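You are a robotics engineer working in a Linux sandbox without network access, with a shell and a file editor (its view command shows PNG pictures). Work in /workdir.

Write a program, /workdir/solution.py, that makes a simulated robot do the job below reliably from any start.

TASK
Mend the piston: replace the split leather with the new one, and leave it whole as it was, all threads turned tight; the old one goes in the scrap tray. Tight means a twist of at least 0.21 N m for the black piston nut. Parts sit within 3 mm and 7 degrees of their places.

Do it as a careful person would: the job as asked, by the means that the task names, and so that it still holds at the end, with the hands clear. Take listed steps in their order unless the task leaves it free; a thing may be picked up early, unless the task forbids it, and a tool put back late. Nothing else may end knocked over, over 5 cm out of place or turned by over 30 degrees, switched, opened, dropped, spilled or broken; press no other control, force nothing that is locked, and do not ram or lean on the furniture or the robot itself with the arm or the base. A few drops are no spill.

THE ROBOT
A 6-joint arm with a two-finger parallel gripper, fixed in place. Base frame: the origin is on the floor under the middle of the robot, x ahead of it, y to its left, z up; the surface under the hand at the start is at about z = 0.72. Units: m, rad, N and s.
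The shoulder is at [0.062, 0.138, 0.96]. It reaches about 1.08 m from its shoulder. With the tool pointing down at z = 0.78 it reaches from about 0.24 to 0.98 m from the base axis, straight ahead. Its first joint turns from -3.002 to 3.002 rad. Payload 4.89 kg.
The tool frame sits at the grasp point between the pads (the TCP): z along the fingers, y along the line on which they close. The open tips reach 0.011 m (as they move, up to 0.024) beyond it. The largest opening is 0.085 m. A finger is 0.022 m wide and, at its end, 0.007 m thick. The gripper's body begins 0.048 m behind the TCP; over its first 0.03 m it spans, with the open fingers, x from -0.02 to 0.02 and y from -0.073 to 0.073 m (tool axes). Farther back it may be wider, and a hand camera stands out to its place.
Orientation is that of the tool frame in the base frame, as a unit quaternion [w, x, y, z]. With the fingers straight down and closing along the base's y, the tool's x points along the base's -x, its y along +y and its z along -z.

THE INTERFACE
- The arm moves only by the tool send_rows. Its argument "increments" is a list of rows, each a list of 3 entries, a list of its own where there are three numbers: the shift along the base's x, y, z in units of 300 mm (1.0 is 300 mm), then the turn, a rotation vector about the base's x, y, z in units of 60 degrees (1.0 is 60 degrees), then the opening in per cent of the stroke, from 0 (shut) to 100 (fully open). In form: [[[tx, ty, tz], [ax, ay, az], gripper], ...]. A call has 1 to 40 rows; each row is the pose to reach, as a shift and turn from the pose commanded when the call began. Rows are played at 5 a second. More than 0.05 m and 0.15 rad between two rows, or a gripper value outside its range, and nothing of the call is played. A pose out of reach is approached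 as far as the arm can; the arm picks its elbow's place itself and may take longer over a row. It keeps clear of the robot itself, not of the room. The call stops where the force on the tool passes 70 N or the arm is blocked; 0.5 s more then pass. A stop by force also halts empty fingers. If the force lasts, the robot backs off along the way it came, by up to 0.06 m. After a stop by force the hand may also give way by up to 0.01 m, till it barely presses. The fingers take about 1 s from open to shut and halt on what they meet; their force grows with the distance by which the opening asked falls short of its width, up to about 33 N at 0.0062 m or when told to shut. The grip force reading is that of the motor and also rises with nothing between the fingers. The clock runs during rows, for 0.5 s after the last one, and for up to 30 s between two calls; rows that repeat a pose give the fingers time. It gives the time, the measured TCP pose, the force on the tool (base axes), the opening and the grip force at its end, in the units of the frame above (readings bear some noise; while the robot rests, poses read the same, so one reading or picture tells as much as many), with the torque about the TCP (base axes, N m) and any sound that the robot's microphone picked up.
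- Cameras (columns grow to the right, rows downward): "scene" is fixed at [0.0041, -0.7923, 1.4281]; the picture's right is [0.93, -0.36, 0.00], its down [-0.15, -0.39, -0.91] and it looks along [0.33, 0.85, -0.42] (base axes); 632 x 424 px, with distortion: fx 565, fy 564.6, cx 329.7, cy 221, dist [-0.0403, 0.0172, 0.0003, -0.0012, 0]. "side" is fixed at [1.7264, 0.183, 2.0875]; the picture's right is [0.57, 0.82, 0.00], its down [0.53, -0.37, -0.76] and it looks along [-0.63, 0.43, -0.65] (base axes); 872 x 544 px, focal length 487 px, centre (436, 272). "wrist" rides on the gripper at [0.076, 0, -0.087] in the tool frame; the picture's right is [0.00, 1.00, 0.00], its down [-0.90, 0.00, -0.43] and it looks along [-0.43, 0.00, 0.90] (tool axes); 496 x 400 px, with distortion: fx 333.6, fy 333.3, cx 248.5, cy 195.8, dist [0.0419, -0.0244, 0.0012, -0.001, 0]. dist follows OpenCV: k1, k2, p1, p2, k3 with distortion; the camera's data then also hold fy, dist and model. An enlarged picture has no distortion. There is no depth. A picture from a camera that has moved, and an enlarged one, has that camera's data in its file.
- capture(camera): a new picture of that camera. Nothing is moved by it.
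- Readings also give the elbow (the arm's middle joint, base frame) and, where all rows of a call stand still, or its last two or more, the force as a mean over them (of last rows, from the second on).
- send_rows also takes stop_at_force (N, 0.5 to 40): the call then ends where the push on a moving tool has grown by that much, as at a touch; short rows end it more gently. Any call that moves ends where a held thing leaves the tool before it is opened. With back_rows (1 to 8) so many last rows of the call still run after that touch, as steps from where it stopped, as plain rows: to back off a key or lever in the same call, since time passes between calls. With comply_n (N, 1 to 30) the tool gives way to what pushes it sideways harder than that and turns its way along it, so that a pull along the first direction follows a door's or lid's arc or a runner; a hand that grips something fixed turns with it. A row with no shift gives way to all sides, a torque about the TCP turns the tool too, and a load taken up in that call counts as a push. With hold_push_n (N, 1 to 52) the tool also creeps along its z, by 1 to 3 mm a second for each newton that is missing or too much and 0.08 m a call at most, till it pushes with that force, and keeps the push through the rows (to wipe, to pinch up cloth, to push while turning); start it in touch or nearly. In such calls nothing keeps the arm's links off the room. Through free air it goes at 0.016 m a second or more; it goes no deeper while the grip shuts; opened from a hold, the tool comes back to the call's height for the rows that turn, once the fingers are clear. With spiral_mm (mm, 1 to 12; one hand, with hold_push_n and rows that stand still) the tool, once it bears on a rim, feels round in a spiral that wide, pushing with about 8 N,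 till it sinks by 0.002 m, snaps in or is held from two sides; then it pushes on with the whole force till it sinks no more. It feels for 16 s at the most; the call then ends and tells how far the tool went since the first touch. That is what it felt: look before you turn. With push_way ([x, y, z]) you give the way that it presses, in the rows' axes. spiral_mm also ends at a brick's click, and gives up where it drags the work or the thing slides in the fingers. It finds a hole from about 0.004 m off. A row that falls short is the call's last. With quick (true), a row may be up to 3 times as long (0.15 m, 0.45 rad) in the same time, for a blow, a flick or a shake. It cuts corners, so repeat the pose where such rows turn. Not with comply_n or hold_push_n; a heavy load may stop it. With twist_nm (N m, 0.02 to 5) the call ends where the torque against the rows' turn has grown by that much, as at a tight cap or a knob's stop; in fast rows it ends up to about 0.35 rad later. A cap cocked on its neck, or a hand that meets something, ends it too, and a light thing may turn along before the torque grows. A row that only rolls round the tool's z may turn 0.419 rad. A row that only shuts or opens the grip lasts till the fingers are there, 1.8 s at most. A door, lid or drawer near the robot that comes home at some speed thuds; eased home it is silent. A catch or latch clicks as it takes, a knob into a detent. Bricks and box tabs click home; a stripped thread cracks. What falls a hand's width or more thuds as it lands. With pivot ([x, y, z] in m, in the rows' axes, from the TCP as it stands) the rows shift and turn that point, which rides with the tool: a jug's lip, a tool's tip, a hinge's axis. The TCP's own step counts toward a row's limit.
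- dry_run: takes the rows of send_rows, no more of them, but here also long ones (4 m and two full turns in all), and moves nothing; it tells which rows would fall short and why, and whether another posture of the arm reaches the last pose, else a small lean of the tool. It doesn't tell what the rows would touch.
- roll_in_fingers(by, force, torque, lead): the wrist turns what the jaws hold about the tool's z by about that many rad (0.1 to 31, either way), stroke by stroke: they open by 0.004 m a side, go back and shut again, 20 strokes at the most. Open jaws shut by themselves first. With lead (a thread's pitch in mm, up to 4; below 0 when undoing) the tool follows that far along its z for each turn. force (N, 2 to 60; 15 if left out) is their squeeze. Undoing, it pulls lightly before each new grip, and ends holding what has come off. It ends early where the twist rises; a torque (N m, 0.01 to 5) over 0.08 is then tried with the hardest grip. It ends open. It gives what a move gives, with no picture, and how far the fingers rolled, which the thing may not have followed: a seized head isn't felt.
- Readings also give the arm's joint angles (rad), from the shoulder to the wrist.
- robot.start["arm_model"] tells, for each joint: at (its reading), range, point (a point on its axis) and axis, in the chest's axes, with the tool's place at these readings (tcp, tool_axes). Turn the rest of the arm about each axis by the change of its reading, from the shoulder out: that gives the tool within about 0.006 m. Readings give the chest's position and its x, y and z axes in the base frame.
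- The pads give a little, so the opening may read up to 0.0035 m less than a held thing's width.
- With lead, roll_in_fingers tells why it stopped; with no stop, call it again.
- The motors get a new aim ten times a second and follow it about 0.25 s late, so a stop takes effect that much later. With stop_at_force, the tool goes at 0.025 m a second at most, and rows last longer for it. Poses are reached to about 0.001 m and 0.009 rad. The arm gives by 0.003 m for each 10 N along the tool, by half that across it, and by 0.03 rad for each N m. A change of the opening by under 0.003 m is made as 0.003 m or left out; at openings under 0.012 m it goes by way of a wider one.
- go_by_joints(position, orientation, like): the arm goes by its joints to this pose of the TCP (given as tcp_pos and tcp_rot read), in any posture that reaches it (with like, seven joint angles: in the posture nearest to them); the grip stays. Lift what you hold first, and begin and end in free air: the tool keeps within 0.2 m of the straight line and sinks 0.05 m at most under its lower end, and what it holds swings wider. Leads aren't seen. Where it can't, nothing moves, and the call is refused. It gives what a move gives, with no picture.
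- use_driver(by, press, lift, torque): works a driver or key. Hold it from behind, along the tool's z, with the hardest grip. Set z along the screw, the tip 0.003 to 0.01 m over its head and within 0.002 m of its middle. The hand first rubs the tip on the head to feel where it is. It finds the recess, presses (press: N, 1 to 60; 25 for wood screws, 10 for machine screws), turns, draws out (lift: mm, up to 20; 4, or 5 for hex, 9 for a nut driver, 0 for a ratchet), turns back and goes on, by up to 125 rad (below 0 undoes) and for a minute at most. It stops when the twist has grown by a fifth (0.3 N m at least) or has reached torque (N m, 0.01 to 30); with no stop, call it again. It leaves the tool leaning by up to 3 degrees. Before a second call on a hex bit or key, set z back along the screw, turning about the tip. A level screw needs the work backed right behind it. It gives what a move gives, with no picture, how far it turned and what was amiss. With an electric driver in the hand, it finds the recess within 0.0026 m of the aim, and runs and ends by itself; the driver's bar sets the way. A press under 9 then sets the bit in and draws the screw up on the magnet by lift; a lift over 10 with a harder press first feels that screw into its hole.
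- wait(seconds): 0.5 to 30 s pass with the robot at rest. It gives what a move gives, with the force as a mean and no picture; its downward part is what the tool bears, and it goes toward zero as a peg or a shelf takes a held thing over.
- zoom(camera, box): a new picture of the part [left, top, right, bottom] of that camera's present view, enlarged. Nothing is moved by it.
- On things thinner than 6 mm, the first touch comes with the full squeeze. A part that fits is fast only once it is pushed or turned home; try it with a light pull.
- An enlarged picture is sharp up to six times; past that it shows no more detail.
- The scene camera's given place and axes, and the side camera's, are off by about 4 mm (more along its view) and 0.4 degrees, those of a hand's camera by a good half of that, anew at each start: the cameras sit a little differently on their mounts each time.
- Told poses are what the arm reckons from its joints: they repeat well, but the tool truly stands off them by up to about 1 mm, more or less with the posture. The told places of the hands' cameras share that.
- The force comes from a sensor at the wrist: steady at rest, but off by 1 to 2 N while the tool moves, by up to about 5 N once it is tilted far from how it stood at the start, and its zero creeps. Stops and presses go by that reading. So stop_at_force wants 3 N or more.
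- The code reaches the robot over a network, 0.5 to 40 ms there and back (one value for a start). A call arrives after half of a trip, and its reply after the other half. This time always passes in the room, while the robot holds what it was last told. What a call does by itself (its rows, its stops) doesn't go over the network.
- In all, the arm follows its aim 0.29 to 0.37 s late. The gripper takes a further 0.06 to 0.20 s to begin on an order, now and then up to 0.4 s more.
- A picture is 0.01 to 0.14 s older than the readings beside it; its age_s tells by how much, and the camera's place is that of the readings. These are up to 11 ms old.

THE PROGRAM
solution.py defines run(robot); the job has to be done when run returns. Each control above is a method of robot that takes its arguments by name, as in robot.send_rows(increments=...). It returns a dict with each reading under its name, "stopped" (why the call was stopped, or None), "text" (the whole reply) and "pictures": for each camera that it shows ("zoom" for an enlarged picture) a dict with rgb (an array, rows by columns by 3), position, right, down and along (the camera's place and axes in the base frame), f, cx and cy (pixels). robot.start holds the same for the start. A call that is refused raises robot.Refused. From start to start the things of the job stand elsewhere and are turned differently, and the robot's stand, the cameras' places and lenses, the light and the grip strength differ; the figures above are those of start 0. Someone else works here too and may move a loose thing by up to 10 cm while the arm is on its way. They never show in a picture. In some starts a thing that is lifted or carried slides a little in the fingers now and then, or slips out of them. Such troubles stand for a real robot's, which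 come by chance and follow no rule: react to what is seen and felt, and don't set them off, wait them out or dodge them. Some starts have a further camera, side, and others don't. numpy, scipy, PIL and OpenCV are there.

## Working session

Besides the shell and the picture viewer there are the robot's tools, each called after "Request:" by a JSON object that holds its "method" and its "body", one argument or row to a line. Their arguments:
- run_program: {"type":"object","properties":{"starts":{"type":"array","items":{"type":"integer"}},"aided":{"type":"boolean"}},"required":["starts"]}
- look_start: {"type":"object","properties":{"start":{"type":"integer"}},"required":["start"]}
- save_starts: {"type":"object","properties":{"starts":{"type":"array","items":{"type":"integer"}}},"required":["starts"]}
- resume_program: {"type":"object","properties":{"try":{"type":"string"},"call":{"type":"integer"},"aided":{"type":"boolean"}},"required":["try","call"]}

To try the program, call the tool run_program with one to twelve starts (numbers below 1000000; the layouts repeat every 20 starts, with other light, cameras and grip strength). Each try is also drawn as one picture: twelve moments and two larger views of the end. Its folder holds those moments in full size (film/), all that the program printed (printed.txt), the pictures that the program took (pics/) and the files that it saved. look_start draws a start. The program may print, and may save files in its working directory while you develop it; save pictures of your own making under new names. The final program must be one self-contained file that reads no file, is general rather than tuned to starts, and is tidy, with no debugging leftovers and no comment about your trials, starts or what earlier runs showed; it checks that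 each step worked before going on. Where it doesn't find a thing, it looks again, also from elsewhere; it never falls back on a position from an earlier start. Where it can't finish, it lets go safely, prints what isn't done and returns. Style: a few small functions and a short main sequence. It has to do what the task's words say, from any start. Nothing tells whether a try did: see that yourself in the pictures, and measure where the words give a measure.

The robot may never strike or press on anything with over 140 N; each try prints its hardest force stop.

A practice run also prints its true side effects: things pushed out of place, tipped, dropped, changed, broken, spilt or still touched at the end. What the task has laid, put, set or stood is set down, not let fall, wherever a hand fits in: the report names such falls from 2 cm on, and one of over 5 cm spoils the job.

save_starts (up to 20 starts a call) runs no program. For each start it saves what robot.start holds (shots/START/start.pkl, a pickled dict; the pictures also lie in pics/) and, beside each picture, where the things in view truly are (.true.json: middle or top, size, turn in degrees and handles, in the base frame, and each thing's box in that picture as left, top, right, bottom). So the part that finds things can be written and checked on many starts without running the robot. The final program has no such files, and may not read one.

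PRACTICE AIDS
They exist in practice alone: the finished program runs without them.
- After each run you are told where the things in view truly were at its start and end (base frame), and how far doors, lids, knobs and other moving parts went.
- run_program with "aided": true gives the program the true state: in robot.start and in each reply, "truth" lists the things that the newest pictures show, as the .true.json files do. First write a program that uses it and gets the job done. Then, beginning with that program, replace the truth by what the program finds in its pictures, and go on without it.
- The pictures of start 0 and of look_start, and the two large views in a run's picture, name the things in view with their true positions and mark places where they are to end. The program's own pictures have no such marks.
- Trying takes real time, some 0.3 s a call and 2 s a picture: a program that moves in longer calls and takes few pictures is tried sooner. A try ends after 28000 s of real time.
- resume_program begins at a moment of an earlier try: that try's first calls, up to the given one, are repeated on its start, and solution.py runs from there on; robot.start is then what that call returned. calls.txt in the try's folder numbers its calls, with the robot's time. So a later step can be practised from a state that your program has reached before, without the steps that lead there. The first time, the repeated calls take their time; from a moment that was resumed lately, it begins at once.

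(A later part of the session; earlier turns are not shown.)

View /tmp/m.png

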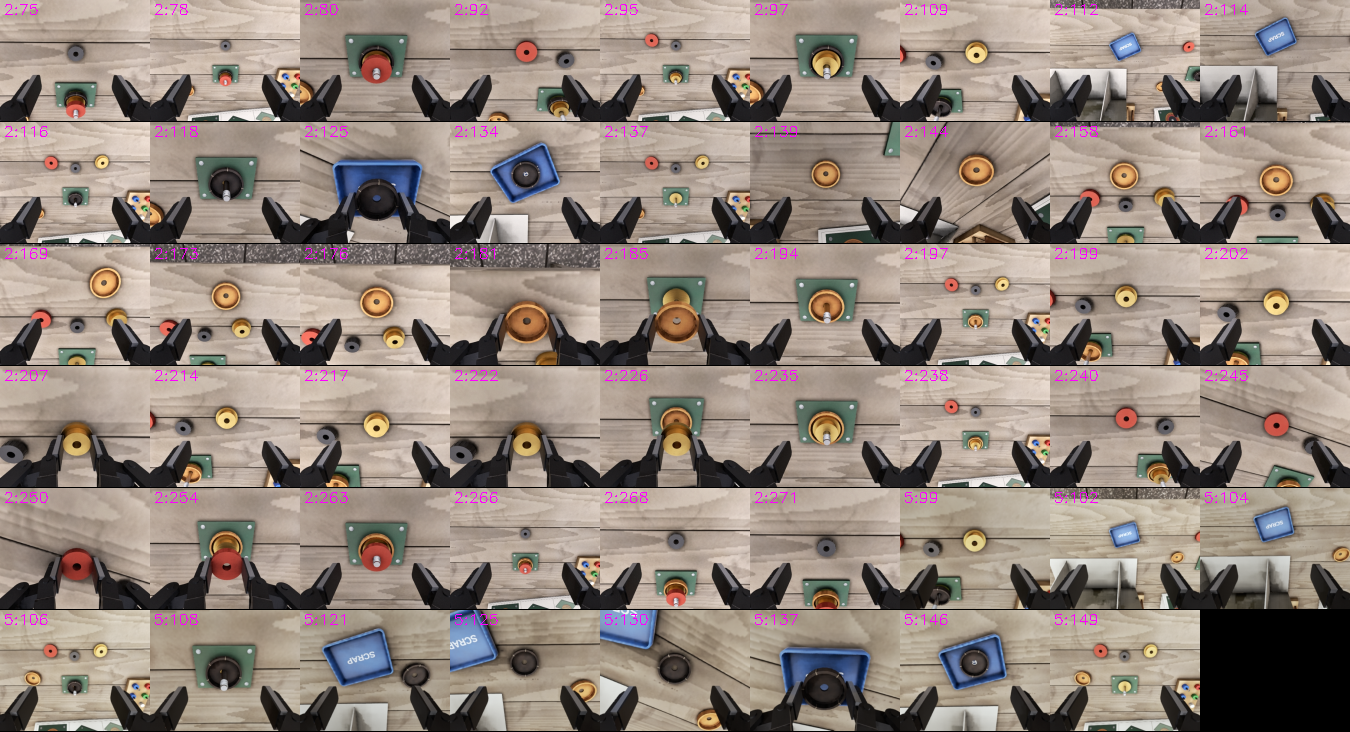

